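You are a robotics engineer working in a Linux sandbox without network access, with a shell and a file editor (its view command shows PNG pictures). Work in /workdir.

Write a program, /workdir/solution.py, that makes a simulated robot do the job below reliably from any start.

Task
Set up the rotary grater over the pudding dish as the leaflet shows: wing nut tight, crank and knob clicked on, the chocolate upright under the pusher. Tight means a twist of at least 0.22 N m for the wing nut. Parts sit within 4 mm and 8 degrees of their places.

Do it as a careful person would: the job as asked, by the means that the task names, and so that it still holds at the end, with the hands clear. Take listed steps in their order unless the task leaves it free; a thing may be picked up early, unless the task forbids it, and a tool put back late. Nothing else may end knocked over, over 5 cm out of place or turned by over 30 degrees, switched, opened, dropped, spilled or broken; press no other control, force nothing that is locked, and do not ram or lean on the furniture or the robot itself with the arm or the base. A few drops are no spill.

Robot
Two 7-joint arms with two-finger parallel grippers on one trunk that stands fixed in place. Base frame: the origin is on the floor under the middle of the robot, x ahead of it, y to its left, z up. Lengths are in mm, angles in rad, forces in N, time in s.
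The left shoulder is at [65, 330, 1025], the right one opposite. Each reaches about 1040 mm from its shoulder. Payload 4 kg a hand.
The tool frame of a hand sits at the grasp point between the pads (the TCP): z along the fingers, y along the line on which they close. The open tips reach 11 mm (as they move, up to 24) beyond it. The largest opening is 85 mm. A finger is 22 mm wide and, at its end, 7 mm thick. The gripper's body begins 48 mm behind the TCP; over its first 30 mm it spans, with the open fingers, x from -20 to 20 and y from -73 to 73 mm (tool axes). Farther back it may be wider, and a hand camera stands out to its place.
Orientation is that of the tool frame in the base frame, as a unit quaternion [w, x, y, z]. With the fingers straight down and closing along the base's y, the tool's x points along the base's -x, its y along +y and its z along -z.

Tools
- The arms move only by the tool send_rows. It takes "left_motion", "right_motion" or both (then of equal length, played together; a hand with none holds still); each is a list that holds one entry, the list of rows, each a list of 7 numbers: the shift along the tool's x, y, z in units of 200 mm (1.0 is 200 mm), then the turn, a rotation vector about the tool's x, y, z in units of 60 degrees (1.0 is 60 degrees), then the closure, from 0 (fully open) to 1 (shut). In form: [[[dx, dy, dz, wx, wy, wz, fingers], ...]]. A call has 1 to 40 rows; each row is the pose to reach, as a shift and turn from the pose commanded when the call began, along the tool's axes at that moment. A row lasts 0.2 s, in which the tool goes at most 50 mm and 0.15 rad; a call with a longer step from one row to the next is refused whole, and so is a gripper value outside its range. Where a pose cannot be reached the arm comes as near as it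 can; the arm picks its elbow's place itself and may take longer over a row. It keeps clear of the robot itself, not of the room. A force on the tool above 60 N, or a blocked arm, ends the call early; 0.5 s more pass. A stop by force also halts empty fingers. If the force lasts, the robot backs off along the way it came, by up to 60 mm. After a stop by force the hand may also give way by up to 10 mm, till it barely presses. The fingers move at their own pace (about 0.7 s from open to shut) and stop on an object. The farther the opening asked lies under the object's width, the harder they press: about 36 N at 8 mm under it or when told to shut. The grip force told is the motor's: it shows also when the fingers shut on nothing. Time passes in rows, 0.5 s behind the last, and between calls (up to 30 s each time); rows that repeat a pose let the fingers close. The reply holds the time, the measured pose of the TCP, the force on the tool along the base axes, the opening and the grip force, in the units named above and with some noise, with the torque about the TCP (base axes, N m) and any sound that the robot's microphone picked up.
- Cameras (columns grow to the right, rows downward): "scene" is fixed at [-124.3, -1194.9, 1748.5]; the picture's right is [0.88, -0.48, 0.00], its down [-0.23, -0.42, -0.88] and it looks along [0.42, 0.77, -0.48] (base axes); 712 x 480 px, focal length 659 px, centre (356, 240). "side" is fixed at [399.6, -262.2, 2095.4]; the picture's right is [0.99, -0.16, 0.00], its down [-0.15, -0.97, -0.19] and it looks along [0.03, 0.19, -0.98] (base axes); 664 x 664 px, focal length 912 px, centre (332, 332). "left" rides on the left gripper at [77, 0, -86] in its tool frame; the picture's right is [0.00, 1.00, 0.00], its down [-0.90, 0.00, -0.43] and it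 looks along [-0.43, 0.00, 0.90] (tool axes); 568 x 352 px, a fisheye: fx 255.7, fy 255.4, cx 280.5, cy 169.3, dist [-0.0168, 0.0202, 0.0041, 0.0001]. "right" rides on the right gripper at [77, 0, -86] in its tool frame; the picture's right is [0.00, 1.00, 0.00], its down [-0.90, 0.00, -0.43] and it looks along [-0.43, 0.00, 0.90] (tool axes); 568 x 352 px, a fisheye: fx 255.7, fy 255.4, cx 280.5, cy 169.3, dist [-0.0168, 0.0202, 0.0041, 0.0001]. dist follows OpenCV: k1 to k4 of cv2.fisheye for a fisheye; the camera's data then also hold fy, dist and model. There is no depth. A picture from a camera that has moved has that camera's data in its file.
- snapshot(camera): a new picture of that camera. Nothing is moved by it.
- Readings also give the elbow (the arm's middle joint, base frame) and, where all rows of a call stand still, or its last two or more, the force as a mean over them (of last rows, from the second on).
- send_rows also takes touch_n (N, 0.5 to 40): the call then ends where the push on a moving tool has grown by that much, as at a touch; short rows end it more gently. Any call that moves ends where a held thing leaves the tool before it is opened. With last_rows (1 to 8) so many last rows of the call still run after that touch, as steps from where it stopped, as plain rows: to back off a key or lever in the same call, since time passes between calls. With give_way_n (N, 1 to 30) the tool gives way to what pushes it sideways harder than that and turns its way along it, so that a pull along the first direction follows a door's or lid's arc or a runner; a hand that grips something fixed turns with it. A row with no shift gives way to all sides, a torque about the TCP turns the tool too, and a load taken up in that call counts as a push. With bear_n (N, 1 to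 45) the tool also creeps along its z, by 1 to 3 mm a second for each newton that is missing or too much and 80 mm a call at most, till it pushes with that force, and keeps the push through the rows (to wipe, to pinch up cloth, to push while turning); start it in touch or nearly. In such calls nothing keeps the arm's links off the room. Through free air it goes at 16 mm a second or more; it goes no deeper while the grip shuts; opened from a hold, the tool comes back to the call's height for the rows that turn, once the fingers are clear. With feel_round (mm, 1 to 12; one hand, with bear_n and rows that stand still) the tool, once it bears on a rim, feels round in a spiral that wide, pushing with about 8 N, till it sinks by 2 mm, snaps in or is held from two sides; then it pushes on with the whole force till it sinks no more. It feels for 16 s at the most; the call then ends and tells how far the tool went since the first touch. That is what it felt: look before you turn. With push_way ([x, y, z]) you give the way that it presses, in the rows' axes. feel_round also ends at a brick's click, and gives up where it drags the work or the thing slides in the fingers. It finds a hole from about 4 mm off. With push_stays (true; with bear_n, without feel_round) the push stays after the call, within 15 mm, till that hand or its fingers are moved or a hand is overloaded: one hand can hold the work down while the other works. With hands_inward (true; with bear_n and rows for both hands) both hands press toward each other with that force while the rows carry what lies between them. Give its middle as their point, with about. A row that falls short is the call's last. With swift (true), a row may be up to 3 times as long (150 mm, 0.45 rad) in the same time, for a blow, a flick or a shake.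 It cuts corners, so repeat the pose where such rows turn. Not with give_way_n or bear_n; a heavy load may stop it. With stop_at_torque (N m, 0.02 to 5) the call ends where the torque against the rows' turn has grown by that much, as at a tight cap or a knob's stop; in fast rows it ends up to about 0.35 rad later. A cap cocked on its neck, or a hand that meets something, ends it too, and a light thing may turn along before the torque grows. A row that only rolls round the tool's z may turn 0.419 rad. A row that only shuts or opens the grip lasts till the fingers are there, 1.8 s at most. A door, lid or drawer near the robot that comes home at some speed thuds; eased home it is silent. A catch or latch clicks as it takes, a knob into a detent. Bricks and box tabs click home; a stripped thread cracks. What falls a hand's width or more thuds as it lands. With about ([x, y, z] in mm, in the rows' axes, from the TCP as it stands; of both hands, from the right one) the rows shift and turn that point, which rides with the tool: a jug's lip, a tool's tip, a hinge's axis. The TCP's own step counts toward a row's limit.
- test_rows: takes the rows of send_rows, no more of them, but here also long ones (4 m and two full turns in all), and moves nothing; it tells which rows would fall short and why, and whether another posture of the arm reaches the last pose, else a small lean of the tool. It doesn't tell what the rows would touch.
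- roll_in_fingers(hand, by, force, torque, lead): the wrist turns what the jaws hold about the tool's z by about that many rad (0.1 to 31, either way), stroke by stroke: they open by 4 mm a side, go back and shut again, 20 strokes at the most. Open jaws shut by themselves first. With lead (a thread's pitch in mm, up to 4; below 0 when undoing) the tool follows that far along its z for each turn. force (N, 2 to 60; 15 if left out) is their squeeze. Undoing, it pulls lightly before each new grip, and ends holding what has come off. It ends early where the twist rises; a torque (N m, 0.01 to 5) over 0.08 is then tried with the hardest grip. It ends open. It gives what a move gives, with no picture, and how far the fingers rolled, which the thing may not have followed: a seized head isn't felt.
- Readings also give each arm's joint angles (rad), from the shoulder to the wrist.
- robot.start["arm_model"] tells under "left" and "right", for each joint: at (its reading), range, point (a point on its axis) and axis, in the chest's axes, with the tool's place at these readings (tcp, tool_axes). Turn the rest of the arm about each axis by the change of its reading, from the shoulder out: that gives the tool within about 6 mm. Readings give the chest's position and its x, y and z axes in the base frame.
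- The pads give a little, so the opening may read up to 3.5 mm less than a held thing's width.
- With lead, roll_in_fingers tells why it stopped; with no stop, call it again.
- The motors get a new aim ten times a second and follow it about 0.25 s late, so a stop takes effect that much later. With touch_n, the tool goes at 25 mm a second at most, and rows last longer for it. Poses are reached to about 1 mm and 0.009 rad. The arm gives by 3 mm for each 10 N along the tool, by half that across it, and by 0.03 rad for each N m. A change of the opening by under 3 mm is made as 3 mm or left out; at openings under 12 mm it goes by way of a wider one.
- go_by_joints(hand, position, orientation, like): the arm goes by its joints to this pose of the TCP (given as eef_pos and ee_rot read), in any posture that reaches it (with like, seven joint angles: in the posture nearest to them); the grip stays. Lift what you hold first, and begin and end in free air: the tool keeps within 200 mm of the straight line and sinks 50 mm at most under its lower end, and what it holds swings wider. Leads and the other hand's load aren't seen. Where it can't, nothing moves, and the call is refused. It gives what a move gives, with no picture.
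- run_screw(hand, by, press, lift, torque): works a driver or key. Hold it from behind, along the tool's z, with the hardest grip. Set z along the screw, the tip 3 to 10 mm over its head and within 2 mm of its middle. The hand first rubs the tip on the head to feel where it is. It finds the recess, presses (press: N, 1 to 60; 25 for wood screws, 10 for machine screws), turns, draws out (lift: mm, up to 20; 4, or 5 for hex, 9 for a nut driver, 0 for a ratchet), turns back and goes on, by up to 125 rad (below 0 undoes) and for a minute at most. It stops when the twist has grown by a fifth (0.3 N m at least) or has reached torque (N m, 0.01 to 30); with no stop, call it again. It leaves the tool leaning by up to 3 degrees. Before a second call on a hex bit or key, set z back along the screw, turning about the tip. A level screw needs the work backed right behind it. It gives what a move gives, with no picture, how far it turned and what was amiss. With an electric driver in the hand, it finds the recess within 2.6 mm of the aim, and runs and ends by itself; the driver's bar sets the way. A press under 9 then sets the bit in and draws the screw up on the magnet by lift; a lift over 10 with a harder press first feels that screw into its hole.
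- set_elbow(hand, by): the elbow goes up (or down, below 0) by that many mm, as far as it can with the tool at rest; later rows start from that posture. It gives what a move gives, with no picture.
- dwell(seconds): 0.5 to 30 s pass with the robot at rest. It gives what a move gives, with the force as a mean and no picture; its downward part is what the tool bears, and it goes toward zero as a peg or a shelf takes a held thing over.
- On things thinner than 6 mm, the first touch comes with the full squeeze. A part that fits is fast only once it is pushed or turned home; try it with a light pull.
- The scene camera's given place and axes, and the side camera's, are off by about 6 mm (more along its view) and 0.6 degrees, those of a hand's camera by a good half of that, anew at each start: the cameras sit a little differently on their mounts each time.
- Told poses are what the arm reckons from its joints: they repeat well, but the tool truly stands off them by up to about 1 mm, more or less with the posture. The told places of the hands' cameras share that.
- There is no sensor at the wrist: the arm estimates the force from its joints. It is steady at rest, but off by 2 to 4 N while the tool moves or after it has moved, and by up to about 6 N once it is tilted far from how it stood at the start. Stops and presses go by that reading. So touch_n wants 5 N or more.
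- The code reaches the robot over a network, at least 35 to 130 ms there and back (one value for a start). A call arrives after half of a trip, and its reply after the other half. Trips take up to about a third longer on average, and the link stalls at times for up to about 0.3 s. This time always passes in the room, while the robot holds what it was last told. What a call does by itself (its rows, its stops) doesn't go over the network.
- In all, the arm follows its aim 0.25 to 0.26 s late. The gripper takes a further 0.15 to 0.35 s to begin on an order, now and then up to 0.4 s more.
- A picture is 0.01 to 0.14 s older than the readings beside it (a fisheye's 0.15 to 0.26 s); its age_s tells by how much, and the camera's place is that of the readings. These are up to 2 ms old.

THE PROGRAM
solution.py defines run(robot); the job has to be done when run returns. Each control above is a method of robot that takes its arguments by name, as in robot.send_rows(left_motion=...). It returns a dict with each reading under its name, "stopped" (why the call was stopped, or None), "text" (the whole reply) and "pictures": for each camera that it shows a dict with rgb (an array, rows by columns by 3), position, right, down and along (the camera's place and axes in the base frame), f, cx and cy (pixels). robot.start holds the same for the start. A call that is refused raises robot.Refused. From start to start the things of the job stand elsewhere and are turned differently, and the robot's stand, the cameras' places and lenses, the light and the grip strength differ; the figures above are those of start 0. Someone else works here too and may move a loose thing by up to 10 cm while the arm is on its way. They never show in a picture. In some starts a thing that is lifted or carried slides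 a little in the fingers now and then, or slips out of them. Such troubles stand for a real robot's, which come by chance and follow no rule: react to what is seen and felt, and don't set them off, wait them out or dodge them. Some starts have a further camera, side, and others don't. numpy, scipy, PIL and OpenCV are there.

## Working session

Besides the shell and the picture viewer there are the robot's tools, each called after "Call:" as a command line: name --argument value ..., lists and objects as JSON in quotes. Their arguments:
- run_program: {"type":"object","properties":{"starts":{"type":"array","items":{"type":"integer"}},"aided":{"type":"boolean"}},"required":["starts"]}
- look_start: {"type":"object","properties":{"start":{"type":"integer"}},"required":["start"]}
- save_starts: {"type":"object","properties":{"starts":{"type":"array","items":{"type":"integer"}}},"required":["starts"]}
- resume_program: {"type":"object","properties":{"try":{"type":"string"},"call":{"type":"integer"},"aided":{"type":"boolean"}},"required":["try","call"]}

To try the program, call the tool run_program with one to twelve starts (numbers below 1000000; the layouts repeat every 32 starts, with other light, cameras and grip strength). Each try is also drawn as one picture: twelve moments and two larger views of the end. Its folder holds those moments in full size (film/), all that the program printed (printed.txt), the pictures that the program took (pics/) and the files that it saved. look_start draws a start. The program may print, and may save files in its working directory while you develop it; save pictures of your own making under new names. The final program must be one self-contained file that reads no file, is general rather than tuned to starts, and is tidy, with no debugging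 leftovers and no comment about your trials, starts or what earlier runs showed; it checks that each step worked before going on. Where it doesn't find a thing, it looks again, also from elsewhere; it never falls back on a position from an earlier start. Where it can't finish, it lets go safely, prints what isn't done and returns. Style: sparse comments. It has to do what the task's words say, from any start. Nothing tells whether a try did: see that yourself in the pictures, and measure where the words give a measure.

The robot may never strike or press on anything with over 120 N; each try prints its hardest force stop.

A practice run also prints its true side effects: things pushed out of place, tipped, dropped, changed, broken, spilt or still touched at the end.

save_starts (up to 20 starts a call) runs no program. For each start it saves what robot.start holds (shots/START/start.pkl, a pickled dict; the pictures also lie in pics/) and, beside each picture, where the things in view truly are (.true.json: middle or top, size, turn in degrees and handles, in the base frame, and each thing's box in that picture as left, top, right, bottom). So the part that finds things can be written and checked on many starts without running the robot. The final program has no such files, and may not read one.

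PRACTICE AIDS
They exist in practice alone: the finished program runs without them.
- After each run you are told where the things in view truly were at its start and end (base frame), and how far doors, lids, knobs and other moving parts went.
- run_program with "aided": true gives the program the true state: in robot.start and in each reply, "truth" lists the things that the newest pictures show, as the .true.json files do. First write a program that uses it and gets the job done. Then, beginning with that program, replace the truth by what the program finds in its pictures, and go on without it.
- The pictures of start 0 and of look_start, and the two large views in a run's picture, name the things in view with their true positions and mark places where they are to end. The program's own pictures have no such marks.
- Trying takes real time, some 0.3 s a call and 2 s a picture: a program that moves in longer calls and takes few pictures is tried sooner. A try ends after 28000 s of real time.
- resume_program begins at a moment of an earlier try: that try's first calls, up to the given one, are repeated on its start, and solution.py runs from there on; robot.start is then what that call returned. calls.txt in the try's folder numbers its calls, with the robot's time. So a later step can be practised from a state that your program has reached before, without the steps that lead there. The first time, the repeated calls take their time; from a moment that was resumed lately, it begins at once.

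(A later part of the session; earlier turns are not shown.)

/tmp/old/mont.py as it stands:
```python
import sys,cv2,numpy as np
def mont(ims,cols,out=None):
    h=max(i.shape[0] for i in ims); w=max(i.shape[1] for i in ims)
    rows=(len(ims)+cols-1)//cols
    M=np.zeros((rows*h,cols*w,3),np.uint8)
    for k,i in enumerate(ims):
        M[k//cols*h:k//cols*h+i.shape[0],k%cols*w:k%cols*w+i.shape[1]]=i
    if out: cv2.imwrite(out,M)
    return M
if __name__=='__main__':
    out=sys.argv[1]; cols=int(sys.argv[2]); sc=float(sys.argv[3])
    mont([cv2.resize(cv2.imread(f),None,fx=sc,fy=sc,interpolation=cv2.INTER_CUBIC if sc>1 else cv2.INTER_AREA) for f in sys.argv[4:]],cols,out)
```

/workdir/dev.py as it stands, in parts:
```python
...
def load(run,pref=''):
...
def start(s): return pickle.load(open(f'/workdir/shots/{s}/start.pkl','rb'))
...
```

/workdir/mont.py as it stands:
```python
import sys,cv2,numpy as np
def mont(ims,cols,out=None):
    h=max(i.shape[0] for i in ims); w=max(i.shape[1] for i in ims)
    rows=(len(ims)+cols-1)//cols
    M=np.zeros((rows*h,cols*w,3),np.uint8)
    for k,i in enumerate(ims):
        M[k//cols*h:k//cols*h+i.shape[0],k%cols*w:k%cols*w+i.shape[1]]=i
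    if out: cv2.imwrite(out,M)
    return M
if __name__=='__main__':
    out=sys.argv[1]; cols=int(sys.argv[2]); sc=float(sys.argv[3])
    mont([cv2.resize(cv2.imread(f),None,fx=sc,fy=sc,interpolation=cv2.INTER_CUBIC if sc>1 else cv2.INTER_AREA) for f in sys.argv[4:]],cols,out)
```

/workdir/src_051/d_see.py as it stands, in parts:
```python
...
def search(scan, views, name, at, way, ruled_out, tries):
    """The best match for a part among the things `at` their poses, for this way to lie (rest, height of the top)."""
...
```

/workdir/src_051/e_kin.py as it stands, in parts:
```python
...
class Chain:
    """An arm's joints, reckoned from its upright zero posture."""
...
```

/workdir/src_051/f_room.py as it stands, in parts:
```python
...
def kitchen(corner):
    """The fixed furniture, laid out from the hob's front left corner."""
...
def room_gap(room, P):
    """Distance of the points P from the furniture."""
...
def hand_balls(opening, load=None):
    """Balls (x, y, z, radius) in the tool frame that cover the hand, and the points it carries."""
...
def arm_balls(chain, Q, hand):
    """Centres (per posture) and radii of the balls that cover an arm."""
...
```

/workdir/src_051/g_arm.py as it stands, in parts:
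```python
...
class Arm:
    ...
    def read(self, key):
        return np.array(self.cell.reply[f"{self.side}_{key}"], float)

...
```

Call:
resume_program --try "051_start100" --call 271 --aided true

```text
start 100: the program ran to its end; ended at 579 s after 0 calls; force stops 0; side effects: gr dish is still touched; picture: runs/052_start100/film.png
truly, at the start (base frame, mm): grater base middle [586.0, 7.0, 927.0], turned -98.0 degrees; grater housing middle [604.0, 189.0, 965.0], turned -2.0 degrees; thick washer middle [478.0, -79.0, 904.0], turned 97.0 degrees; pudding dish middle [714.0, 199.0, 918.0], turned -100.0 degrees; grater drum middle [727.0, 54.0, 929.0], turned -104.0 degrees; grater hopper middle [761.0, -135.0, 920.0], turned -9.0 degrees; chocolate chunk middle [513.0, 144.0, 915.0], turned -143.0 degrees; grater pusher middle [607.0, -208.0, 928.0], turned 110.0 degrees; wing nut middle [534.0, -147.0, 909.0], turned -62.0 degrees; grater crank middle [702.0, -216.0, 915.0], turned -42.0 degrees; crank knob middle [653.0, -144.0, 912.0], turned -75.0 degrees; oven mode dial middle [435.0, -379.0, 808.0], turned to 0.0 degrees (shut 0.0, open 270.0); drum rest middle [727.0, 57.0, 906.0], turned -96.0 degrees; front left knob middle [543.0, -474.0, 921.0], turned to 0.0 degrees (shut 0.0, open 160.0); small burner cap middle [669.0, -402.0, 931.0], turned -90.0 degrees; small burner crown middle [669.0, -402.0, 923.0], turned -90.0 degrees
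truly, at the end (base frame, mm): grater base middle [584.0, 8.0, 927.0], turned -99.0 degrees; grater housing middle [573.0, -23.0, 983.0], turned -99.0 degrees; thick washer middle [538.0, -15.0, 929.0], turned 90.0 degrees; pudding dish middle [605.0, 40.0, 950.0], turned 119.0 degrees; grater drum middle [727.0, 54.0, 929.0], turned -104.0 degrees; grater hopper middle [761.0, -135.0, 920.0], turned -9.0 degrees; chocolate chunk middle [513.0, 144.0, 915.0], turned -143.0 degrees; grater pusher middle [607.0, -208.0, 928.0], turned 110.0 degrees; wing nut middle [538.0, -15.0, 942.0], turned -159.0 degrees; grater crank middle [702.0, -216.0, 915.0], turned -42.0 degrees; crank knob middle [653.0, -144.0, 912.0], turned -75.0 degrees; drum rest middle [727.0, 57.0, 906.0], turned -96.0 degrees; top left drawer unit drawer middle [678.0, 8.0, 780.0], slid to 0.0 (shut 0.0, open 470.0); grater leaflet middle [916.0, 18.0, 1033.0], turned -90.0 degrees; second left drawer unit drawer middle [678.0, 8.0, 636.0], slid to 0.0 (shut 0.0, open 470.0)
truly, parts that move: oven mode dial turns from 0 (shut) to 270 (open) degrees: 0 at the start, 0 to 0 on the way, 0 at the end; front left knob turns from 0 (shut) to 160 (open) degrees: 0 at the start, 0 to 0 on the way, 0 at the end; back left knob turns from 0 (shut) to 160 (open) degrees: 0 at the start, 0 to 0 on the way, 0 at the end; top left drawer unit drawer slides from 0 (shut) to 470 (open) mm: 0 at the start, 0 to 0 on the way, 0 at the end; fridge door turns from 0 (shut) to 112 (open) degrees: 0 at the start, 0 to 0 on the way, 0 at the end; second left drawer unit drawer slides from 0 (shut) to 470 (open) mm: 0 at the start, 0 to 0 on the way, 0 at the end
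clock: 578.6
left_eef_pos: [604.7, 47.7, 973.4]
left_ee_rot: [0.206, 0.706, -0.636, 0.234]
left_contact_force: [0.4, 1.1, -0.4]
left_mean force: [0.26, -0.8, 0.15]
left_moment: [0.05, 0.14, -0.28]
left_opening: 57.8
left_grip_force: 36.0
left_joint angles: [0.648, 0.749, 0.846, 1.415, -1.213, 1.381, 1.895]
left_elbow: [296.0, 161.0, 1330.0]
right_eef_pos: [149.9, -300.5, 1150.5]
right_ee_rot: [0.0, 0.709, 0.705, 0.003]
right_contact_force: [0.9, 2.1, 0.0]
right_mean force: [0.89, 2.02, -0.03]
right_moment: [-0.29, 0.03, 0.21]
right_opening: 46.4
right_grip_force: 0.1
right_joint angles: [0.757, -0.55, 0.138, 1.873, 0.073, 1.808, 0.944]
right_elbow: [-95.0, -483.9, 1383.7]
left joints allow a turn about the tool's z of: [1.222, -4.887]
the left forearm leant on something, up to 5 N
chest position: [0.1, -0.1, 1024.8]
chest axes: [[1.0, 0.0, 0.0], [0.0, 1.0, 0.0001], [0.0, -0.0001, 1.0]]
```

View /workdir/runs/051_start97/film.png

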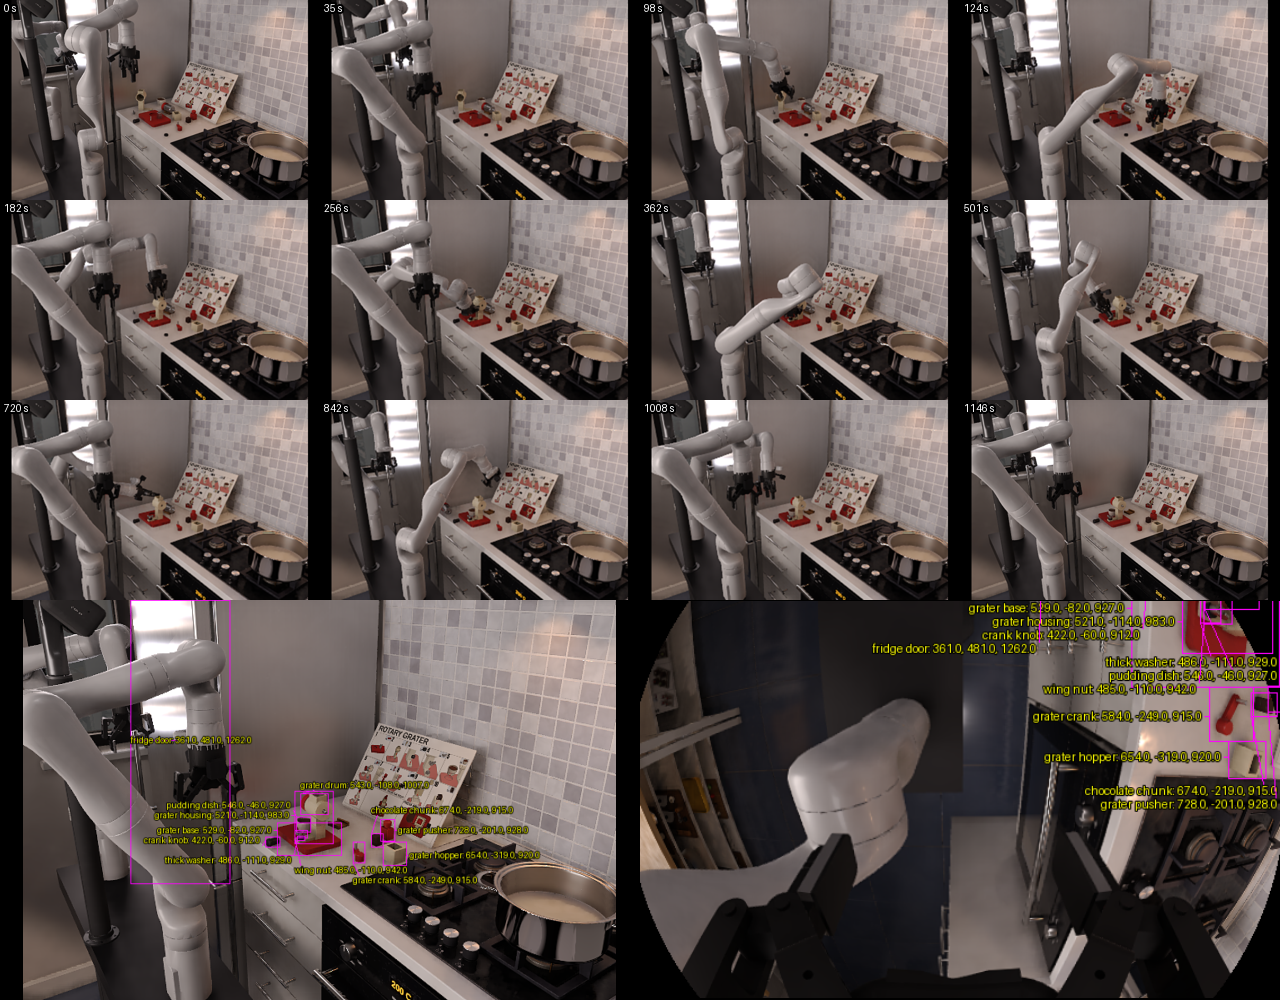

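```bash
cd /workdir && cat src/f_room.py; cat src/e_kin.py | sed -n 1,92p
```

```text
# ---------------------------------------------------------------- the room, and ways through it

def region(*planes):
    """Convex solid: the points p with n.p <= n.q for each (n, q)."""
    return np.array([[*unit(vec(*n)), -unit(vec(*n)) @ vec(*q)] for n, q in planes])


def kitchen(corner):
    """The fixed furniture, laid out from the hob's front left corner."""
    def at(x, y, z=0):
        return corner[0] + x, corner[1] + y, COUNTER + z

    def block(x, y0, y1, z):
        return region(((-1, 0, 0), at(x, 0)), ((0, -1, 0), at(0, y0)), ((0, 1, 0), at(0, y1)), ((0, 0, 1), at(0, 0, z)))

    return {
        "counter": block(-95, -2000, 2000, 0),
        "fridge": block(-118, 537, 2000, 2000),
        "fridge handle": block(-185, 1060, 1140, 2000),
        "hob": block(0, -2000, -35, 58),
        "pot": block(0, -2000, -255, 165),
        "back wall": block(530, -2000, 2000, 2000),
        "leaflet": region(((-0.82, 0, 0.57), at(302, 0)), ((0, 0, 1), at(0, 0, 285)), ((0, -1, 0), at(0, 30))),
        "hood": region(((-0.79, 0, -0.61), at(422, 0, 440)), ((0, 1, 0), at(0, 70)), ((0, 0, -1), at(0, 0, 440))),
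    }


def room_gap(room, P):
    """Distance of the points P from the furniture."""
    free = np.inf
    for planes in room.values():
        out = P @ planes[:, :3].T + planes[:, 3]
        free = np.minimum(free, np.linalg.norm(np.maximum(out, 0), axis=-1) + np.minimum(out.max(-1), 0))
    return free


def line_of_balls(a, b, radius, n):
    return np.c_[np.linspace(a, b, n), np.full(n, radius)]


TRUNK = np.r_[line_of_balls(vec(-70, 0, 750), vec(-70, 0, 1450), 35, 17), [[-15, 0, 1540, 105]]]


def hand_balls(opening, load=None):
    """Balls (x, y, z, radius) in the tool frame that cover the hand, and the points it carries."""
    y, tip = opening / 2, tip_reach(opening)
    balls = [(0, 0, z, 43) for z in (-265, -225, -185, -150, -115)] + [(81, 0, -98, 25), (-42, 0, -102, 23)]
    for s in (-1, 1):
        balls += [(62, 26 * s, -151, 24), (0, s * (y + 3), tip - 9, 13), (0, s * (y + 3), tip - 28, 13),
                  (0, s * (y + 16), tip - 47, 19), (0, s * (44 + 0.13 * opening), -64 - 0.1 * opening, 25)]
    if load is not None:
        cells = np.unique(np.round(load / 14), axis=0) * 14
        balls += [(*c, 10) for c in cells]
    return np.array(balls, float)


def arm_balls(chain, Q, hand):
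    """Centres (per posture) and radii of the balls that cover an arm."""
    elbow, wrist, T = chain.forward(Q)
    upper = [chain.shoulder + s * (elbow - chain.shoulder) for s in np.linspace(0.25, 1, 6)]
    fore = [elbow + s * (wrist - elbow) for s in np.linspace(0.17, 1, 6)]
    tool = np.einsum("nij,kj->nki", T[:, :3, :3], hand[:, :3]) + T[:, None, :3, 3]
    return np.concatenate([np.stack(upper + fore, 1), tool], 1), np.r_[[52] * 5, 68, 58, 48, 46, 46, 50, 58, hand[:, 3]]


def ball_gap(C, balls):
    return (cdist(C.reshape(-1, 3), balls[:, :3]) - balls[:, 3]).min(1).reshape(C.shape[:2])


class Space:
    """What an arm must keep clear of: furniture, the robot (balls) and the things on the counter (points)."""

    def __init__(self, chain, hand, room, balls, points):
        self.chain, self.hand, self.room = chain, hand, room
        self.balls, self.things = np.r_[TRUNK, balls], cKDTree(points)
        self.column = line_of_balls(chain.shoulder - 280 * EZ, chain.shoulder, 70, 6)

    def room_of(self, C, r):
        free = np.minimum(self.things.query(C, distance_upper_bound=110)[0], ball_gap(C, self.balls) - 15)
        free[:, 10:] = np.minimum(free[:, 10:], ball_gap(C[:, 10:], self.column))
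        return np.minimum(np.minimum(free, room_gap(self.room, C)) - r, 50)

    def room_round(self, Q, count=None):
        """Free room round each ball of each posture; of the first `count` balls alone if given."""
        C, r = arm_balls(self.chain, Q, self.hand)
        return self.room_of(C[:, :count], r[:count])

    def clearance(self, Q):
        """For each posture, its least free room, and that above the layer in which unseen things may lie."""
        C, r = arm_balls(self.chain, Q, self.hand)
        above = room_gap({"counter": self.room["counter"]}, C - 40 * EZ) - r
        return np.c_[self.room_of(C, r).min(1), above.min(1)]

    def hand_room(self, poses, spare=0):
        """Free room round the hand and its load at each of these poses; the furniture may come `spare` mm nearer."""
        C = self.hand[:, :3] @ np.swapaxes(poses[..., :3, :3], -1, -2) + poses[..., None, :3, 3]
        return (np.minimum(self.things.query(C, distance_upper_bound=55)[0], room_gap(self.room, C) + spare) - self.hand[:, 3]).min(-1)

    def postures(self, T, count=None):
        """The postures that reach T, and how awkward each is."""
        Q = self.chain.inverse(T, np.arange(-130, 131, 10))
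        Q = Q[(self.chain.slack(Q) > 0.07) & (Q[:, 3] > 0.3)]
        if not len(Q):
            return Q, np.zeros(0)
        free = self.room_round(Q, count)
        ok = (free[:, :12].min(1) > 12) & (free.min(1) > 3)
        Q, links = Q[ok], free[ok, :12].min(1)
        tight = np.c_[self.chain.slack(Q) / 0.4, (Q[:, 3] - 0.2) / 0.45, np.abs(Q[:, 5]) / 0.4, links / 50]
        return Q, 15 * (np.maximum(1 - tight, 0) ** 2).sum(1)

    def link_room(self, T, now):
        """Free room round the arm's links when the tool has gone straight to T from the posture `now`."""
        Q = self.chain.inverse(T, np.arange(-160, 161, 5))
        Q = Q[self.chain.slack(Q) > 0] if len(Q) else Q
        far = np.linalg.norm(Q - now, axis=1)
        return self.room_round(Q[far.argmin()][None], 12).min() if len(Q) and far.min() < 1 else -20

    def elbow_room(self, now, poses):
        """How far the links stay from the furniture while the tool goes through these poses in rows."""
        C, r = arm_balls(self.chain, self.chain.drift(now, poses), self.hand)
        return (room_gap(self.room, C[:, :12]) - r[:12]).min()

    def thread(self, stages, now):
        """The easiest unbroken run of postures through the stages (postures, awkwardness), and its cost."""
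        total, links = stages[0][1] + 0.7 * np.linalg.norm(stages[0][0] - now, axis=1), []
        for (before, _), (Q, cost) in zip(stages, stages[1:]):
            if not len(before) or not len(Q):
                return None, np.inf
            far = cdist(before, Q)
            options = total[:, None] + np.where(far < 1.0, 3 * far ** 2, np.inf)
            links.append(options.argmin(0))
            total = options.min(0) + cost * 3 / len(stages)
        picks = [total.argmin()]
        for link in links[::-1]:
            picks.append(link[picks[-1]])
        return [Q[k] for (Q, _), k in zip(stages, picks[::-1])], total.min()

    def open_between(self, a, b, margin):
        Q = np.linspace(a, b, int((np.abs(b - a) * vec(1, 1, 0.8, 0.8, 0.5, 0.5, 0.3)).sum() / 0.04) + 2)
        return (self.clearance(Q) >= margin(Q)).all()

    def route(self, a, b):
        """Postures from a to b with free straight ways between them, or None."""
        ends, rng = self.clearance(np.array([a, b])), np.random.default_rng(0)
        for wanted in (20, 8):
            def margin(Q):
                far = cdist(Q, [a, b])[..., None]
                return np.minimum(wanted, (ends - 2.5 + 10 * far + 25 * far ** 2).min(1))

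            path = [a, b] if self.open_between(a, b, margin) else self.explore(a, b, margin, rng)
            if path:
                return self.shorten(path, margin, rng)
        return None

    def explore(self, a, b, margin, rng):
        trees = [([a], [-1]), ([b], [-1])]

        def grow(tree, goal, most):
            nodes, parents = tree
            k = int(np.linalg.norm(np.array(nodes) - goal, axis=1).argmin())
            for _ in range(most):
                d = goal - nodes[k]
                last = np.linalg.norm(d) < 0.4
                q = goal if last else nodes[k] + 0.4 * unit(d)
                if not self.open_between(nodes[k], q, margin):
                    break
                nodes.append(q)
                parents.append(k)
                k = len(nodes) - 1
                if last:
                    return k, True
            return k, False

        def branch(tree, k):
            return [] if k < 0 else branch(tree, tree[1][k]) + [tree[0][k]]

        for n in range(900):
            s = rng.random()
            goal = a + s * (b - a) + rng.normal(size=7) * (0.3 + min(n, 300) / 400)
            goal = np.clip(goal, self.chain.limits[:, 0] + 0.1, self.chain.limits[:, 1] - 0.1)
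            i, _ = grow(trees[n % 2], goal, 2)
            j, met = grow(trees[1 - n % 2], trees[n % 2][0][i], 30)
            if met:
                i, j = (i, j) if n % 2 == 0 else (j, i)
                return branch(trees[0], i) + branch(trees[1], j)[::-1][1:]
        return None

    def shorten(self, path, margin, rng):
        for _ in range(60):
            if len(path) < 3:
                break
            i, j = np.sort(rng.choice(len(path) - 1, 2, replace=False))
            p, q = (path[k] + rng.random() * (path[k + 1] - path[k]) for k in (i, j))
            if self.open_between(p, q, margin):
                path = path[:i + 1] + [p, q] + path[j + 1:]
        short = [0]
        while short[-1] < len(path) - 1:
            i = short[-1]
            short.append(next(j for j in range(len(path) - 1, i, -1) if j == i + 1 or self.open_between(path[i], path[j], margin)))
        return [path[k] for k in short]


# ---------------------------------------------------------------- kinematics

def spin(axis, angles):
    return Rotation.from_rotvec(np.outer(angles, axis)).as_matrix()


def euler_zyz(R, sign):
    return np.c_[np.arctan2(sign * R[:, 1, 2], sign * R[:, 0, 2]), sign * np.arccos(np.clip(R[:, 2, 2], -1, 1)),
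                 np.arctan2(sign * R[:, 2, 1], -sign * R[:, 2, 0])]


class Chain:
    """An arm's joints, reckoned from its upright zero posture."""

    def __init__(self, model, chest):
        T, points, axes = np.eye(4), [], []
        for p, a, q in zip(model["point"], model["axis"], model["at"]):
            points.append(apply(T, p))
            axes.append(T[:3, :3] @ unit(vec(*a)))
            R = rot(-axes[-1] * q)
            T = pose(points[-1] - R @ points[-1], R) @ T
        self.points, self.axes = np.array(points) + chest, np.round(axes)
        self.tool = moved(T @ pose(model["tcp"], np.transpose(model["tool_axes"])), chest)
        self.tool[:3, :3] = np.round(self.tool[:3, :3])
        self.signs = self.axes.sum(1)
        self.limits = np.array(model["range"])
        self.shoulder = vec(*self.points[0, :2], self.points[1, 2])
        self.upper, self.fore, self.hand = np.diff([*self.points[1::2, 2], self.tool[2, 3]])

    def forward(self, Q):
        """Elbows, wrists and tool poses of the postures Q."""
        Q = np.atleast_2d(Q)
        R, t, joints = np.tile(np.eye(3), (len(Q), 1, 1)), np.zeros((len(Q), 3)), []
        for p, a, q in zip(self.points, self.axes, Q.T):
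            joints.append(R @ p + t)
            R = R @ spin(a, q)
            t = joints[-1] - R @ p
        T = np.tile(np.eye(4), (len(Q), 1, 1))
        T[:, :3, :3], T[:, :3, 3] = R @ self.tool[:3, :3], R @ self.tool[:3, 3] + t
        return joints[3], joints[5], T

    def inverse(self, T, swivels, signs=((1, 1), (-1, 1), (1, -1), (-1, -1))):
        """Postures that reach T with the elbow swung by these angles from straight up."""
        wrist = T[:3, 3] - self.hand * T[:3, 2]
        swivel = np.radians(np.tile(swivels, len(signs)))[:, None]
        s2, s6 = np.repeat(signs, len(swivels), 0).T
        aim = np.tile(wrist, (len(swivel), 1))
        for _ in range(3):
            d = np.linalg.norm(aim - self.shoulder, axis=1, keepdims=True)
            n = (aim - self.shoulder) / d
            up = unit(EZ - n * n[:, 2:])
            c = np.clip((d * d + self.upper ** 2 - self.fore ** 2) / (2 * d * self.upper), -0.9999, 0.9999)
            u = c * n + np.sqrt(1 - c * c) * (np.cos(swivel) * up + np.sin(swivel) * np.cross(n, up))
            f = unit(n * d - self.upper * u)
            y = unit(np.cross(u, f))
            last = np.stack([np.cross(y, f), y, f], 1) @ T[:3, :3] @ self.tool[:3, :3].T
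            Q = np.c_[euler_zyz(np.stack([np.cross(y, u), y, u], 2), s2), np.arccos(np.clip((u * f).sum(1), -1, 1)),
                      euler_zyz(last, s6)] * self.signs
            miss = wrist - self.forward(Q)[1]
            aim = aim + miss
        return Q[np.linalg.norm(miss, axis=1) < 6]

    def drift(self, q, poses):
        """The postures that the arm takes by itself, moving its joints least, as its tool goes through these poses."""
        Q = []
        for T in poses:
            for _ in range(3):
                misses = np.array([np.r_[(T[:3, 3] - A[:3, 3]) / 1000, rotvec(T @ inv(A))]
                                   for A in self.forward(np.r_[q[None], q + 1e-4 * np.eye(7)])[2]])
                J = (misses[0] - misses[1:]).T / 1e-4
                q = q + J.T @ np.linalg.solve(J @ J.T + 2e-4 * np.eye(6), misses[0])
            Q.append(q)
        return np.array(Q)

    def within_reach(self, T):
        return np.linalg.norm(T[..., :3, 3] - self.hand * T[..., :3, 2] - self.shoulder, axis=-1) < self.upper + self.fore - 8

    def slack(self, Q):
        """How far each posture stays from the joints' ends, rad."""
        return np.minimum(Q - self.limits[:, 0], self.limits[:, 1] - Q).min(-1)


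def quaternion(T):
    x, y, z, w = Rotation.from_matrix(T[:3, :3]).as_quat()
    return [float(w), float(x), float(y), float(z)]


def read_pose(reply, side):
    w, x, y, z = reply[side + "_ee_rot"]
    return pose(reply[side + "_eef_pos"], Rotation.from_quat([x, y, z, w]).as_matrix())
```

```bash
cd /workdir && cat > v/lean.py <<'E'
from dev import *
s=pickle.load(open('runs/052_start100/st.pkl','rb')); print(list(s))
model=start(4)['arm_model']
ch=Chain(model['left'],vec(*s['chest position']))
q=np.array(s['left_joint angles'])
S=pickle.load(open(glob.glob('runs/0*_start4/steps.pkl')[-1],'rb')) if glob.glob('runs/0*_start4/steps.pkl') else None
import os
for f in sorted(glob.glob('runs/0*_start*/steps.pkl')):
    st=int(f.split('start')[1].split('/')[0])
    if st%32==4:
        with open(f,'rb') as o:
            L=[]
            while o.peek(1): L.append(pickle.load(o))
        print(f,L[-1]['corner']); corner=L[-1]['corner']
room=kitchen(corner)
C,r=arm_balls(ch,q,hand_balls(58))
for k in range(14): print(k,C[0,k],r[k],{n:round(float(room_gap({n:p},C[0,k])-r[k])) for n,p in room.items() if room_gap({n:p},C[0,k])-r[k]<120})
for f in sorted(glob.glob('runs/051_start100/pics/*_left.json'))[-3:]:
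    j=json.load(open(f)); print(f,j['position'])
E
./py v/lean.py; grep -h "leant" runs/0[345]*/trace.txt | cut -c1-260 | tail; grep -l "leant" runs/0[345]*/trace.txt
```

```text
['stopped', 'text', 'clock', 'left_eef_pos', 'left_ee_rot', 'left_contact_force', 'left_mean force', 'left_moment', 'left_opening', 'left_grip_force', 'left_joint angles', 'left_elbow', 'right_eef_pos', 'right_ee_rot', 'right_contact_force', 'right_mean force', 'right_moment', 'right_opening', 'right_grip_force', 'right_joint angles', 'right_elbow', "left joints allow a turn about the tool's z of", 'the left forearm leant on something, up to 5 N', 'chest position', 'chest axes', 'truth', 'arm_model']
runs/035_start4/steps.pkl [ 494 -256]
runs/037_start36/steps.pkl [ 496 -260]
0 [ 119.02  287.64 1101.02] 52.0 {}
1 [ 154.37  262.28 1146.75] 52.0 {}
2 [ 189.73  236.92 1192.48] 52.0 {}
3 [ 225.08  211.57 1238.21] 52.0 {'fridge': 114}
4 [ 260.43  186.21 1283.94] 52.0 {'fridge': 97}
5 [ 295.78  160.85 1329.67] 68.0 {'fridge': 74}
6 [ 344.65  172.53 1311.38] 58.0 {'fridge': 52}
7 [ 392.36  183.94 1293.51] 48.0 {'fridge': 45}
8 [ 440.08  195.34 1275.65] 46.0 {'fridge': 36}
9 [ 487.79  206.75 1257.78] 46.0 {'fridge': 24}
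10 [ 535.5   218.15 1239.92] 50.0 {'fridge': 9}
11 [ 583.22  229.56 1222.05] 58.0 {'fridge': -11}
12 [ 586.24  203.2  1186.33] 43.0 {'fridge': 31}
13 [ 588.9   179.59 1154.15] 43.0 {'fridge': 54}
runs/051_start100/pics/148_left.json [572.5, -21.4, 1109.4]
runs/051_start100/pics/298_left.json [725.1, 214.8, 1108.9]
runs/051_start100/pics/313_left.json [609.0, 23.1, 1089.3]
[238 555s]       . send l [549.7  75.4 993.2] F [ 2.   1.1 -0.4] Mz 0.0 op 64.8  the left forearm leant on something, up to 29 N
[239 556s]       . go_b l [554.1  77.4 994.7] F [1.4 1.1 0.3] Mz 0.02 op 64.8  the left forearm leant on something, up to 43 N | stopped (left hand): the arm was blocked (forearm on something outside); the commanded pose is now the measured one
[240 559s]       . send l [554.2  77.4 994.7] F [1.3 1.1 0.3] Mz 0.02 op 64.8  the left forearm leant on something, up to 5 N
[241 560s]       . go_b l [699.2 135.  980.6] F [-0.6 -0.1  0.7] Mz 0.08 op 64.8  the left forearm leant on something, up to 15 N
[135 350s]      . send l [434.9   0.  959.9] F [-0.8  0.1  0.8] Mz -0.15 sw -55 0 op 14.9 {'stop_at_torque': 0.7} the left forearm leant on something, up to 55 N | stopped in row 16 (left hand): the arm was blocked (forearm on something outside); the commanded
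[136 352s]      . send l [435.5  -0.4 960.5] F [1.  0.6 0.6] Mz -0.09 sw -55 0 op 45.9  the left forearm leant on something, up to 14 N q [-0.15, 0.394, -0.93, 2.147, 1.011, 0.133, -0.634]
[137 355s]      . send l [438.1 -18.  958.5] F [ 0.8 -0.1  0.6] Mz 0.17 sw 59 130 op 45.9  the left forearm leant on something, up to 8 N q [1.204, 0.794, 0.253, 1.196, 0.435, 1.511, -2.124]
[1287 2668s]      . send l [447.5  95.7 960.2] F [-2.  -4.3  1.3] Mz 0.24 sw -48 10787 nut [(-26.0, 943.0)] op 14.8 {'stop_at_torque': 0.9} the left forearm leant on something, up to 59 N | stopped in row 2 (left hand): the arm was blocked (forearm on somethin
[1288 2670s]      . send l [447.   95.5 960.3] F [-2.4 -3.3  1.4] Mz 0.27 sw -48 10787 nut [(-27.0, 941.0)] op 46.0  the left forearm leant on something, up to 12 N q [-0.691, 0.536, -1.375, 2.25, 1.332, 0.288, -0.806]
[1289 2670s]      . send l [450.2  97.8 959.1] F [-0.6 -3.6  0.3] Mz 0.1 sw -40 10938 nut [(-27.0, 941.0)] op 46.0  the left forearm leant on something, up to 12 N q [-0.415, 0.278, -0.97, 2.286, 1.398, 0.066, -1.124]
runs/031_start11/trace.txt
runs/031_start2/trace.txt
runs/032_start11/trace.txt
runs/040_start12/trace.txt
```

```bash
cd /workdir && cat > v/slips.py <<'E'
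import re,glob,numpy as np
for f in sorted(glob.glob('runs/0[2345]*_start*/trace.txt')):
    L=open(f).read().split('\n')
    for i,l in enumerate(L):
        m=re.search(r"!! (\w+) Trouble\('the (\w+) has slipped",l)
        if not m: continue
        j=max([k for k in range(i) if re.search(r'\] +take <',L[k])],default=None)
        if j is None: continue
        P=[];ops=[]
        for x in L[j:i]:
            mm=re.search(r'\. (\w+) (\w) \[([^\]]*)\].* op ([\d.]+)',x)
            if mm: P.append((mm[2],np.array(mm[3].split(),float),float(mm[4]),'touch_n\': 10' in x))
        sd=re.search(r'take <\w+ (\w)',L[j])[1]; P=[p for p in P if p[0]==sd]
        k=next((n for n,p in enumerate(P) if p[3]),0)+1
        path=np.array([p[1] for p in P[k:]])
        if len(path)<2: continue
        d=np.linalg.norm(np.diff(path,axis=0),axis=1)
        print(f[5:-10],m[2],m[1],'calls',len(d),'way',round(d[:-1].sum()),'-',round(d.sum()),'up',round(path[-1,2]-path[0,2]),'insert' if any('insert' in x for x in L[j:i]) else '')
E
./py v/slips.py
```

```text
031_start11 housing insert calls 8 way 281 - 297 up 45 insert
032_start11 crank take calls 1 way 0 - 25 up 25 
035_start15 hopper seat calls 5 way 176 - 199 up 95 
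035_start16 washer seat calls 2 way 25 - 40 up 40 
035_start16 washer seat calls 2 way 25 - 40 up 40 
035_start16 crank set_down calls 2 way 26 - 60 up 60 
035_start7 crank take calls 1 way 0 - 25 up 25 
035_start8 dish take calls 1 way 0 - 26 up 26 
036_start35 crank seat calls 2 way 25 - 26 up 25 
036_start60 crank seat calls 4 way 61 - 77 up 57 
036_start60 hopper set_down calls 2 way 25 - 40 up 40 
037_start36 crank take calls 1 way 0 - 25 up 25 
037_start39 knob seat calls 3 way 41 - 59 up 42 
038_start44 crank seat calls 2 way 25 - 41 up 41 
038_start44 pusher seat calls 3 way 39 - 98 up 72 
038_start46 housing seat calls 11 way 243 - 261 up 68 
038_start48 crank take calls 1 way 0 - 24 up 24 
040_start9 chocolate seat calls 3 way 40 - 110 up 104 
045_start9 crank set_down calls 3 way 40 - 41 up 40 
045_start9 knob seat calls 5 way 175 - 214 up 63 
049_start11 housing insert calls 8 way 279 - 308 up 34 insert
049_start11 knob seat calls 10 way 378 - 442 up 84 
049_start11 hopper seat calls 3 way 39 - 106 up 70 
050_start11 hopper seat calls 3 way 39 - 86 up 61 
```

```bash
cd /workdir && cat > solution.py <<'E'
import pickle
def run(robot):
    s = robot.start
    print([l for l in s['text'].split('\n') if not l.startswith(('left','chest','truth'))])
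    pickle.dump({k: v for k, v in s.items() if k != 'pictures'}, open('st.pkl', 'wb'))
E
sed -n 414,440p runs/051_start97/calls.txt | tr '\n' ';'; ./py mont.py v/m.png 2 1 runs/051_start97/pics/464_right.png runs/051_start97/pics/475_right.png runs/051_start97/pics/489_right.png runs/051_start97/pics/495_right.png
```

```text
414 848.5 s dwell;415 848.6 s snapshot;416 850.2 s send_rows;417 852.8 s send_rows;418 855.3 s send_rows;419 856.9 s send_rows;420 857.7 s go_by_joints;421 859.1 s go_by_joints;422 860.4 s go_by_joints;423 861.5 s go_by_joints;424 862.3 s go_by_joints;425 863.3 s dwell;426 863.4 s snapshot;427 865.8 s send_rows;428 871.7 s send_rows;429 872.6 s send_rows;430 883.7 s send_rows;431 885.8 s send_rows;432 888.0 s send_rows;433 890.2 s send_rows;434 892.0 s send_rows;435 895.1 s go_by_joints;436 896.4 s go_by_joints;437 897.2 s go_by_joints;438 898.3 s dwell;439 898.3 s snapshot;440 899.6 s send_rows;
```

View /workdir/v/m.png

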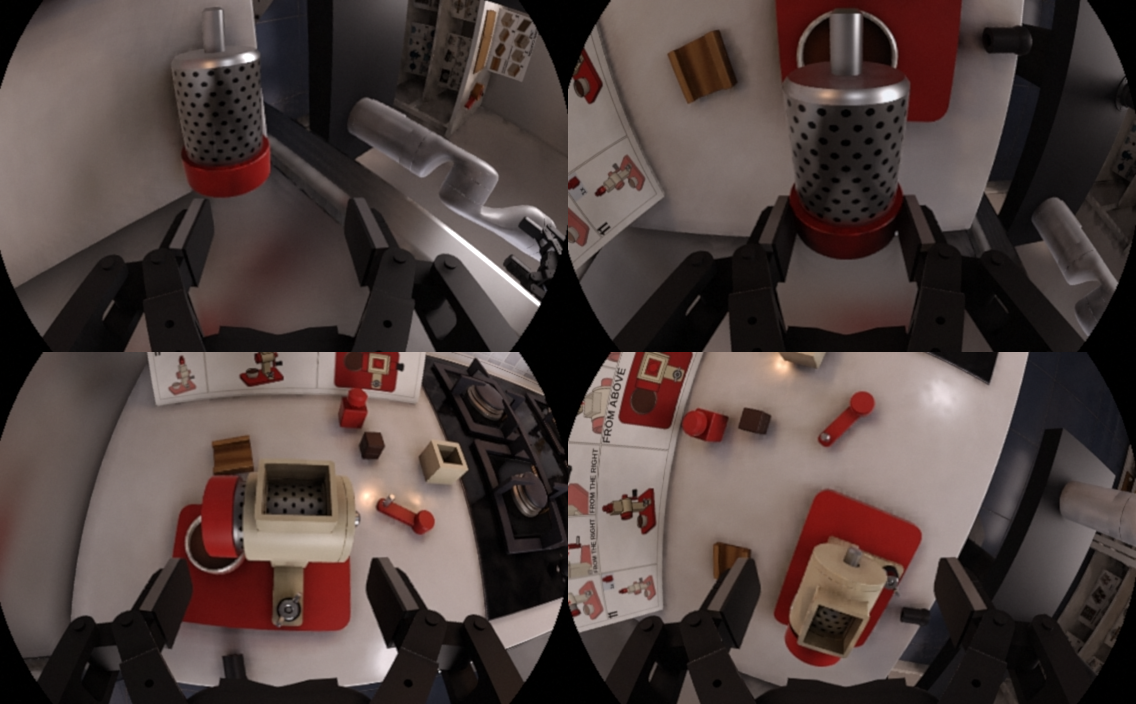

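Call:
resume_program --try "051_start97" --call 430 --aided true

```text
start 97: the program ran to its end; ended at 884 s after 0 calls; force stops 0; side effects: gr housing is still touched; gr drum is still touched; picture: runs/053_start97/film.png
truly, at the start (base frame, mm): grater base middle [531.0, -82.0, 927.0], turned -91.0 degrees; grater housing middle [563.0, 81.0, 965.0], turned 48.0 degrees; thick washer middle [477.0, -281.0, 904.0], turned -147.0 degrees; pudding dish middle [702.0, 102.0, 918.0], turned -101.0 degrees; grater drum middle [664.0, -49.0, 929.0], turned -90.0 degrees; grater hopper middle [645.0, -147.0, 920.0], turned 70.0 degrees; chocolate chunk middle [674.0, -219.0, 915.0], turned -178.0 degrees; grater pusher middle [728.0, -201.0, 928.0], turned 89.0 degrees; wing nut middle [471.0, 58.0, 909.0], turned 73.0 degrees; grater crank middle [584.0, -249.0, 915.0], turned 64.0 degrees; crank knob middle [422.0, -60.0, 912.0], turned 93.0 degrees; fridge door middle [361.0, 481.0, 1262.0], turned to 0.0 degrees (shut 0.0, open 112.0)
truly, at the end (base frame, mm): grater base middle [529.0, -82.0, 927.0], turned -92.0 degrees; grater housing middle [521.0, -114.0, 983.0], turned -92.0 degrees; thick washer middle [486.0, -111.0, 929.0], turned -133.0 degrees; pudding dish middle [546.0, -46.0, 927.0], turned 104.0 degrees; grater drum middle [542.0, -109.0, 1007.0], turned -4.0 degrees; grater hopper middle [654.0, -319.0, 920.0], turned 90.0 degrees; chocolate chunk middle [674.0, -219.0, 915.0], turned -178.0 degrees; grater pusher middle [728.0, -201.0, 928.0], turned 89.0 degrees; wing nut middle [485.0, -110.0, 942.0], turned -35.0 degrees; grater crank middle [584.0, -249.0, 915.0], turned 64.0 degrees; crank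 knob middle [422.0, -60.0, 912.0], turned 93.0 degrees; drum rest middle [663.0, -46.0, 906.0], turned -81.0 degrees; top left drawer unit drawer middle [628.0, -92.0, 780.0], slid to 0.0 (shut 0.0, open 470.0); fridge door middle [361.0, 481.0, 1262.0], turned to 0.0 degrees (shut 0.0, open 112.0); grater leaflet middle [875.0, -117.0, 1033.0], turned -89.0 degrees; second left drawer unit drawer middle [628.0, -92.0, 636.0], slid to 0.0 (shut 0.0, open 470.0)
truly, parts that move: fridge door turns from 0 (shut) to 112 (open) degrees: 0 at the start, 0 to 0 on the way, 0 at the end; top left drawer unit drawer slides from 0 (shut) to 470 (open) mm: 0 at the start, 0 to 0 on the way, 0 at the end; front left knob turns from 0 (shut) to 160 (open) degrees: 0 at the start, 0 to 0 on the way, 0 at the end; second left drawer unit drawer slides from 0 (shut) to 470 (open) mm: 0 at the start, 0 to 0 on the way, 0 at the end; oven mode dial turns from 0 (shut) to 270 (open) degrees: 0 at the start, 0 to 0 on the way, 0 at the end
['clock: 883.7', 'right_eef_pos: [543.1, -77.4, 1046.1]', 'right_ee_rot: [0.089, -0.687, 0.718, 0.07]', 'right_contact_force: [3.8, 0.5, 6.4]', 'right_mean force: [1.65, 4.23, 2.06]', 'right_moment: [0.01, 0.23, -0.05]', 'right_opening: 38.5', 'right_grip_force: 14.5', 'right_joint angles: [-0.091, 0.635, -0.894, 1.216, 0.332, 1.33, -2.321]', 'right_elbow: [304.3, -359.9, 1365.9]', "right joints allow a turn about the tool's z of: [0.873, -5.934]", 'the right tool went since the first touch: [-0.2, -40.0, 16.3]', 'stopped in row 3 (right hand): it sank and bears again, or is held from two sides; the commanded pose is now the measured one']
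```

```bash
cd /workdir && cat dry.py; cat simw.py | head -60; sed -n 1,60p stress.py
```

```text
# dry run of the job on truth with a kinematic robot:  dry.py START ...
from simw import *
import traceback, os
class Refused(Exception): pass
class Fake:
    Refused=Refused
    def __init__(s,k): s.start=start(k); s.k=k
def dry(k,verbose=False):
    out=[]; t0=time.time(); N=[0]; warn=[]
    class J(Job):
        def get_bearings(s):
            s.corner=vec(396,-312)+stand(k); s.room=kitchen(s.corner); s.at=true_poses(truth(k)); s.reply=dict(s.reply); s.oriented=True; s.missing=set()
            for a in s.arms:
                Q,c=s.space(a,alone=True).postures(pose((150,300*(1 if a is s.left else -1),1150))@turn(EZ,90*(1 if a is s.left else -1))@DOWN); s.setq(a,Q[(c+2*np.linalg.norm(Q-a.q,axis=1)).argmin()])
        def setq(s,a,q,T=None):
            T=a.chain.forward(q)[2][0] if T is None else T
            s.reply[a.side+'_joint angles']=q; s.reply[a.side+'_eef_pos']=T[:3,3]; s.reply[a.side+'_ee_rot']=quaternion(T)
        def call(s,name,**g):
            N[0]+=1; s.reply=dict(s.reply,stopped=None,text='')
            if name=='go_by_joints':
                a=getattr(s,g['hand']); P=s.obstacles(); TT=a.chain.forward(np.linspace(a.q,g['like'],14))[2]
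                f=[hand_clearance(T,round(a.opening),P) for T in TT]
                if a.holds: f=np.minimum(f,[cKDTree(P).query(apply(T@a.held,CLOUD[a.holds][::3]))[0].min() for T in TT])
                if min(f)<6: warn.append(f'near{min(f):.0f}{"H" if a.holds else ""}@{out[-1][:12] if out else ""}')
                if min(f)<5.5 and os.environ.get('V'):
                    k=int(np.argmin(f)); print(a.holds,np.round(f),a.T[:3,3],'->',np.array(g['position']),'at',TT[k][:3,3],{n:round(float(hand_clearance(TT[k],round(a.opening),apply(T,CLOUD[n]))),1) for n,T in s.at.items() if n!=a.holds and hand_clearance(TT[k],round(a.opening),apply(T,CLOUD[n]))<10}, 'dq',np.abs(a.q-g['like']).max().round(2))
                s.setq(a,np.array(g['like']),read_pose({'x_ee_rot':g['orientation'],'x_eef_pos':g['position']},'x'))
            if name=='send_rows':
                for a in s.arms:
                    rows=g.get(a.side+'_motion')
                    if not rows: continue
                    assert len(rows[0])<=40, 'too many rows'
                    T0=prev=a.T
                    for i,r in enumerate(rows[0]):
                        T=T0@pose(200*vec(*r[:3]),rot(np.radians(60)*vec(*r[3:6]))); far,tu=gap(prev,T); prev=T
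                        assert far<50 and tu<8.59,('row too long',far,tu)
                        if i%3 and i<len(rows[0])-1 or far+tu<1e-6 and gap(a.T,T)[0]<1e-3: continue
                        Q=a.chain.inverse(T,np.arange(-170,171,5)); Q=Q[a.chain.slack(Q)>0] if len(Q) else Q
                        d=np.linalg.norm(Q-a.q,axis=1) if len(Q) else np.array([9])
                        if d.min()>1.3: warn.append(f'jump{d.min():.1f}@{out[-1][:12] if out else ""}')
                        s.setq(a,Q[d.argmin()] if len(Q) else a.q,T)
                    s.reply[a.side+'_opening']=max(85*(1-a.closure),s.expect if a.closure>0.99 else 0)
                if len([1 for a in s.arms if a.side+'_motion' in g])==2: s.snapped=True
            for a in s.arms:
                if a.holds: s.at[a.holds]=a.T@a.held
            return s.reply
        def take(s,p): s.expect=p.width; super().take(p)
        def turn_base(s): s.expect=22; out.append('TURN'); super().turn_base()
        def tighten(s):
            if os.environ.get("NUT"): raise Lost("stop")
            arm,tilt,q=s.nut_postures(); s.park(s.other(arm)); arm.open_to(46); s.travel(arm,wrench(s.at['base'],0,tilt)@shift(z=-45),q)
            for w in (0,30,58,30,0,-30,-58,-40): arm.go(wrench(s.at['base'],w,tilt))
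            arm.go(arm.T@shift(z=-25)); s.withdraw(arm); s.tight=True; s.at['nut']=s.at['nut']@shift(z=-6); out.append(f'tight{arm.side[0].upper()}{tilt}')
        def locate(s,*a): return True
        def locate_assembly(s,*a): s.missing.discard('base')
        def locate_in_hand(s,*a): return 1
        def watch(s,*a): pass
        def examine(s,*a): pass
        def locate_crank(s,*a): pass
        def confirm(s,*a): pass
        def check_landing(s,*a): pass
        def inspect(s,*a): return False
        def seat(s,p): out.append(show(p) if p.cost>30 else p.name[:3]+p.arm.side[0].upper()); super().seat(p)
        def set_down(s,p): out.append(f'**LAY {show(p)} up{p.goal.pose[2,:3].round(1)}**'); super().set_down(p)
        def recover(s): out.append('TROUBLE'); super().recover()
        def next_move(s,n):
            t=time.time(); r=super().next_move(n)
            if time.time()-t>25: out.append(f'({time.time()-t:.0f}s)')
            return r
    Arm.look=lambda a:None
    j=J(Fake(k)); dry.job=j
    try: j.do()
    except Lost as e: out.append(f'LOST {e}')
    except Exception: out.append(traceback.format_exc()[-700:])
    print('==',k,f'{time.time()-t0:.0f}s',N[0],' | '.join(out),warn[:4],flush=True)
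if __name__=='__main__':
    for k in map(int,sys.argv[1:]): dry(k)
# offline world from truth (dev)
from dev import *
import time
NAMES={'grater base':'base','grater housing':'housing','thick washer':'washer','pudding dish':'dish','grater drum':'drum','grater hopper':'hopper','chocolate chunk':'chocolate','grater pusher':'pusher','wing nut':'nut','grater crank':'crank','crank knob':'knob','drum rest':'rest'}
def true_poses(T):
    at={}
    for k,t in T.items():
        if k not in NAMES: continue
        n=NAMES[k]; c=vec(*t['centre']); yaw=t['yaw']
        P=MESH[n].tris.reshape(-1,3); mid=(P.min(0)+P.max(0))/2
        if n=='drum':
            yaw=T['drum rest']['yaw'] if 'drum rest' in T else yaw+8
            A=turn(EZ,yaw+180)@turn(EY,90)
        elif n=='knob' and t['tilt']>45: A=turn(EZ,yaw+180)@turn(EY,86)
        else: A=turn(EZ,yaw)
        at[n]=pose(c)@A@pose(-mid)
        if n not in('drum','knob'): at[n][2,3]=900
    if 'rest' not in at and 'drum' in at: at['rest']=pose((*apply(at['drum'],(0,0,51))[:2],900))@turn(EZ,heading(at['drum'][:3,2]))
    return at
class FArm:
    def __init__(s,st,side): s.side=side; s.chain=Chain(st['arm_model'][side],vec(*st['chest position']))
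class FCell:
    def __init__(s,k):
        st=start(k); s.arms=[FArm(st,'right'),FArm(st,'left')]; s.at=true_poses(truth(k)); s.room=kitchen(vec(396,-312)+stand(k))
        s.loose=set(SPINS); s.corner=vec(396,-312)+stand(k)
    def over_counter(s,P,m=0):
        P=P[...,:2]-s.corner
        return (P[...,0]>-48+m)&(P[...,0]<302-m)&(P[...,1]>m)&(P[...,1]<525-m)
    def space(s,arm,points,hand,alone=False):
        return Space(arm.chain,hand,s.room,np.zeros((0,4)),points)
def seats(B):
    H=B@POST; K=H@AXLE@shift(z=34)
    return dict(housing=H,washer=B@STUD@shift(z=6.6),nut=B@STUD@shift(z=19),dish=B@RECESS@shift(z=-3),drum=H@AXLE@shift(z=49.5)@DOWN,crank=K,knob=K@shift(52,0,7.5),hopper=H@shift(z=118),chocolate=H@shift(z=140),pusher=H@shift(z=142.7))
LEAD=dict(housing=50,washer=32,nut=22,dish=25,drum=90,crank=30,knob=36,hopper=25,chocolate=30,pusher=30)
def goals(n,G): return [Goal(G@A,G[:3,2]*LEAD[n],0) for A in (spins(24) if n=='nut' else SPINS[n])]
def show(p):
    E=p.goal.pose@inv(p.held)
    return f'{p.name} {p.arm.side[0]} c{p.cost:.0f} w{p.width:.0f} lean {lean(p.pick):.0f}/{lean(E):.0f}{"u" if E[2,0]<-0.2 else ""}'
if __name__=='__main__':
  for k in map(int,sys.argv[1:]):
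    c=FCell(k); out=[]; t=time.time()
    for n,G in seats(c.at['base']).items():
        p=Planner(c,n,c.at).best(goals(n,G))
        if p is None:
            p=Planner(c,n,{k:T for k,T in c.at.items() if k==n or k not in c.loose}).best(goals(n,G))
            out.append(f'**{n} NONE**' if p is None else f'**{n} blocked by {in_the_way(p,{k:c.at[k] for k in c.loose if k!=n})}**')
        elif p.cost>30: out.append(show(p))
        else: out.append(n[:3]+p.arm.side[0].upper())
        c.at[n]=G; c.loose.discard(n)
    print('==',k,stand(k),round(heading(c.at['base'][:3,0])),f'{time.time()-t:.0f}s',' | '.join(out),flush=True)
# stress.py NAME RESTS(comma|all) N [SEED0] : the part has fallen at random; can the job go on?
src=open('/workdir/dry.py').read()
src=src[:src.index("if __name__")]
src=src.replace("def dry(k,verbose=False):","def dry(k,setup,name):")
src=src.replace("s.oriented=True; s.missing=set()","s.oriented=True; s.missing=set(); out.append(setup(s))")
src=src.replace("super().seat(p)","super().seat(p); stop(s)")
src=src.replace("    class J(Job):","    def stop(s):\n        if name not in s.loose: raise Lost('ok')\n    class J(Job):")
src=src.replace("out.append(f'LOST {e}')","out.append('OK' if str(e)=='ok' else f'LOST {e}')")
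exec(src)
GOOD=[k for k in range(32) if k not in (23,26,31)]
def mount_before(s,name):
    for n in earlier(name):
        s.at[n]=seat_of(n,s.at,s.loose); s.loose.discard(n)
        if n=='chocolate': s.at[n]=moved(s.at[n],-27.3*EZ)
        if n=='nut': s.at[n]=moved(s.at[n],-6*EZ); s.tight=True
def case(name,r,seed):
    rng=np.random.default_rng([seed,r,len(name)]); k=int(rng.choice(GOOD))
    def setup(s):
        mount_before(s,name); c=centre(name,s.at[name]); B=s.at['base'][:3,3]
        others=cKDTree(cloud({n:T for n,T in s.at.items() if n!=name}))
        for _ in range(1000):
            p=c+(B-c)*rng.random()**4+rng.normal(size=3)*25; p[2]=COUNTER
            T=pose(p)@turn(EZ,rng.random()*360)@rests(name)[r]
            P=apply(T,CLOUD[name])
            if others.query(P)[0].min()>2.5 and s.over_counter(P,0).all() and not (np.abs(apply(inv(s.at['base']),P)[:,:2])<(90,62)).all(1).any(): break
        s.at[name]=T
        return f'{name} r{r} s{seed} at {(p[:2]-s.corner).round()} gap {others.query(P)[0].min():.0f}'
    dry(k,setup,name)
if __name__=='__main__':
    for name in sys.argv[1].split(','):
        R=range(len(rests(name))) if sys.argv[2]=='all' else map(int,sys.argv[2].split(','))
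        s0=int(sys.argv[4]) if len(sys.argv)>4 else 0
        for r in R:
            for seed in range(s0,s0+int(sys.argv[3])): case(name,r,seed)
```

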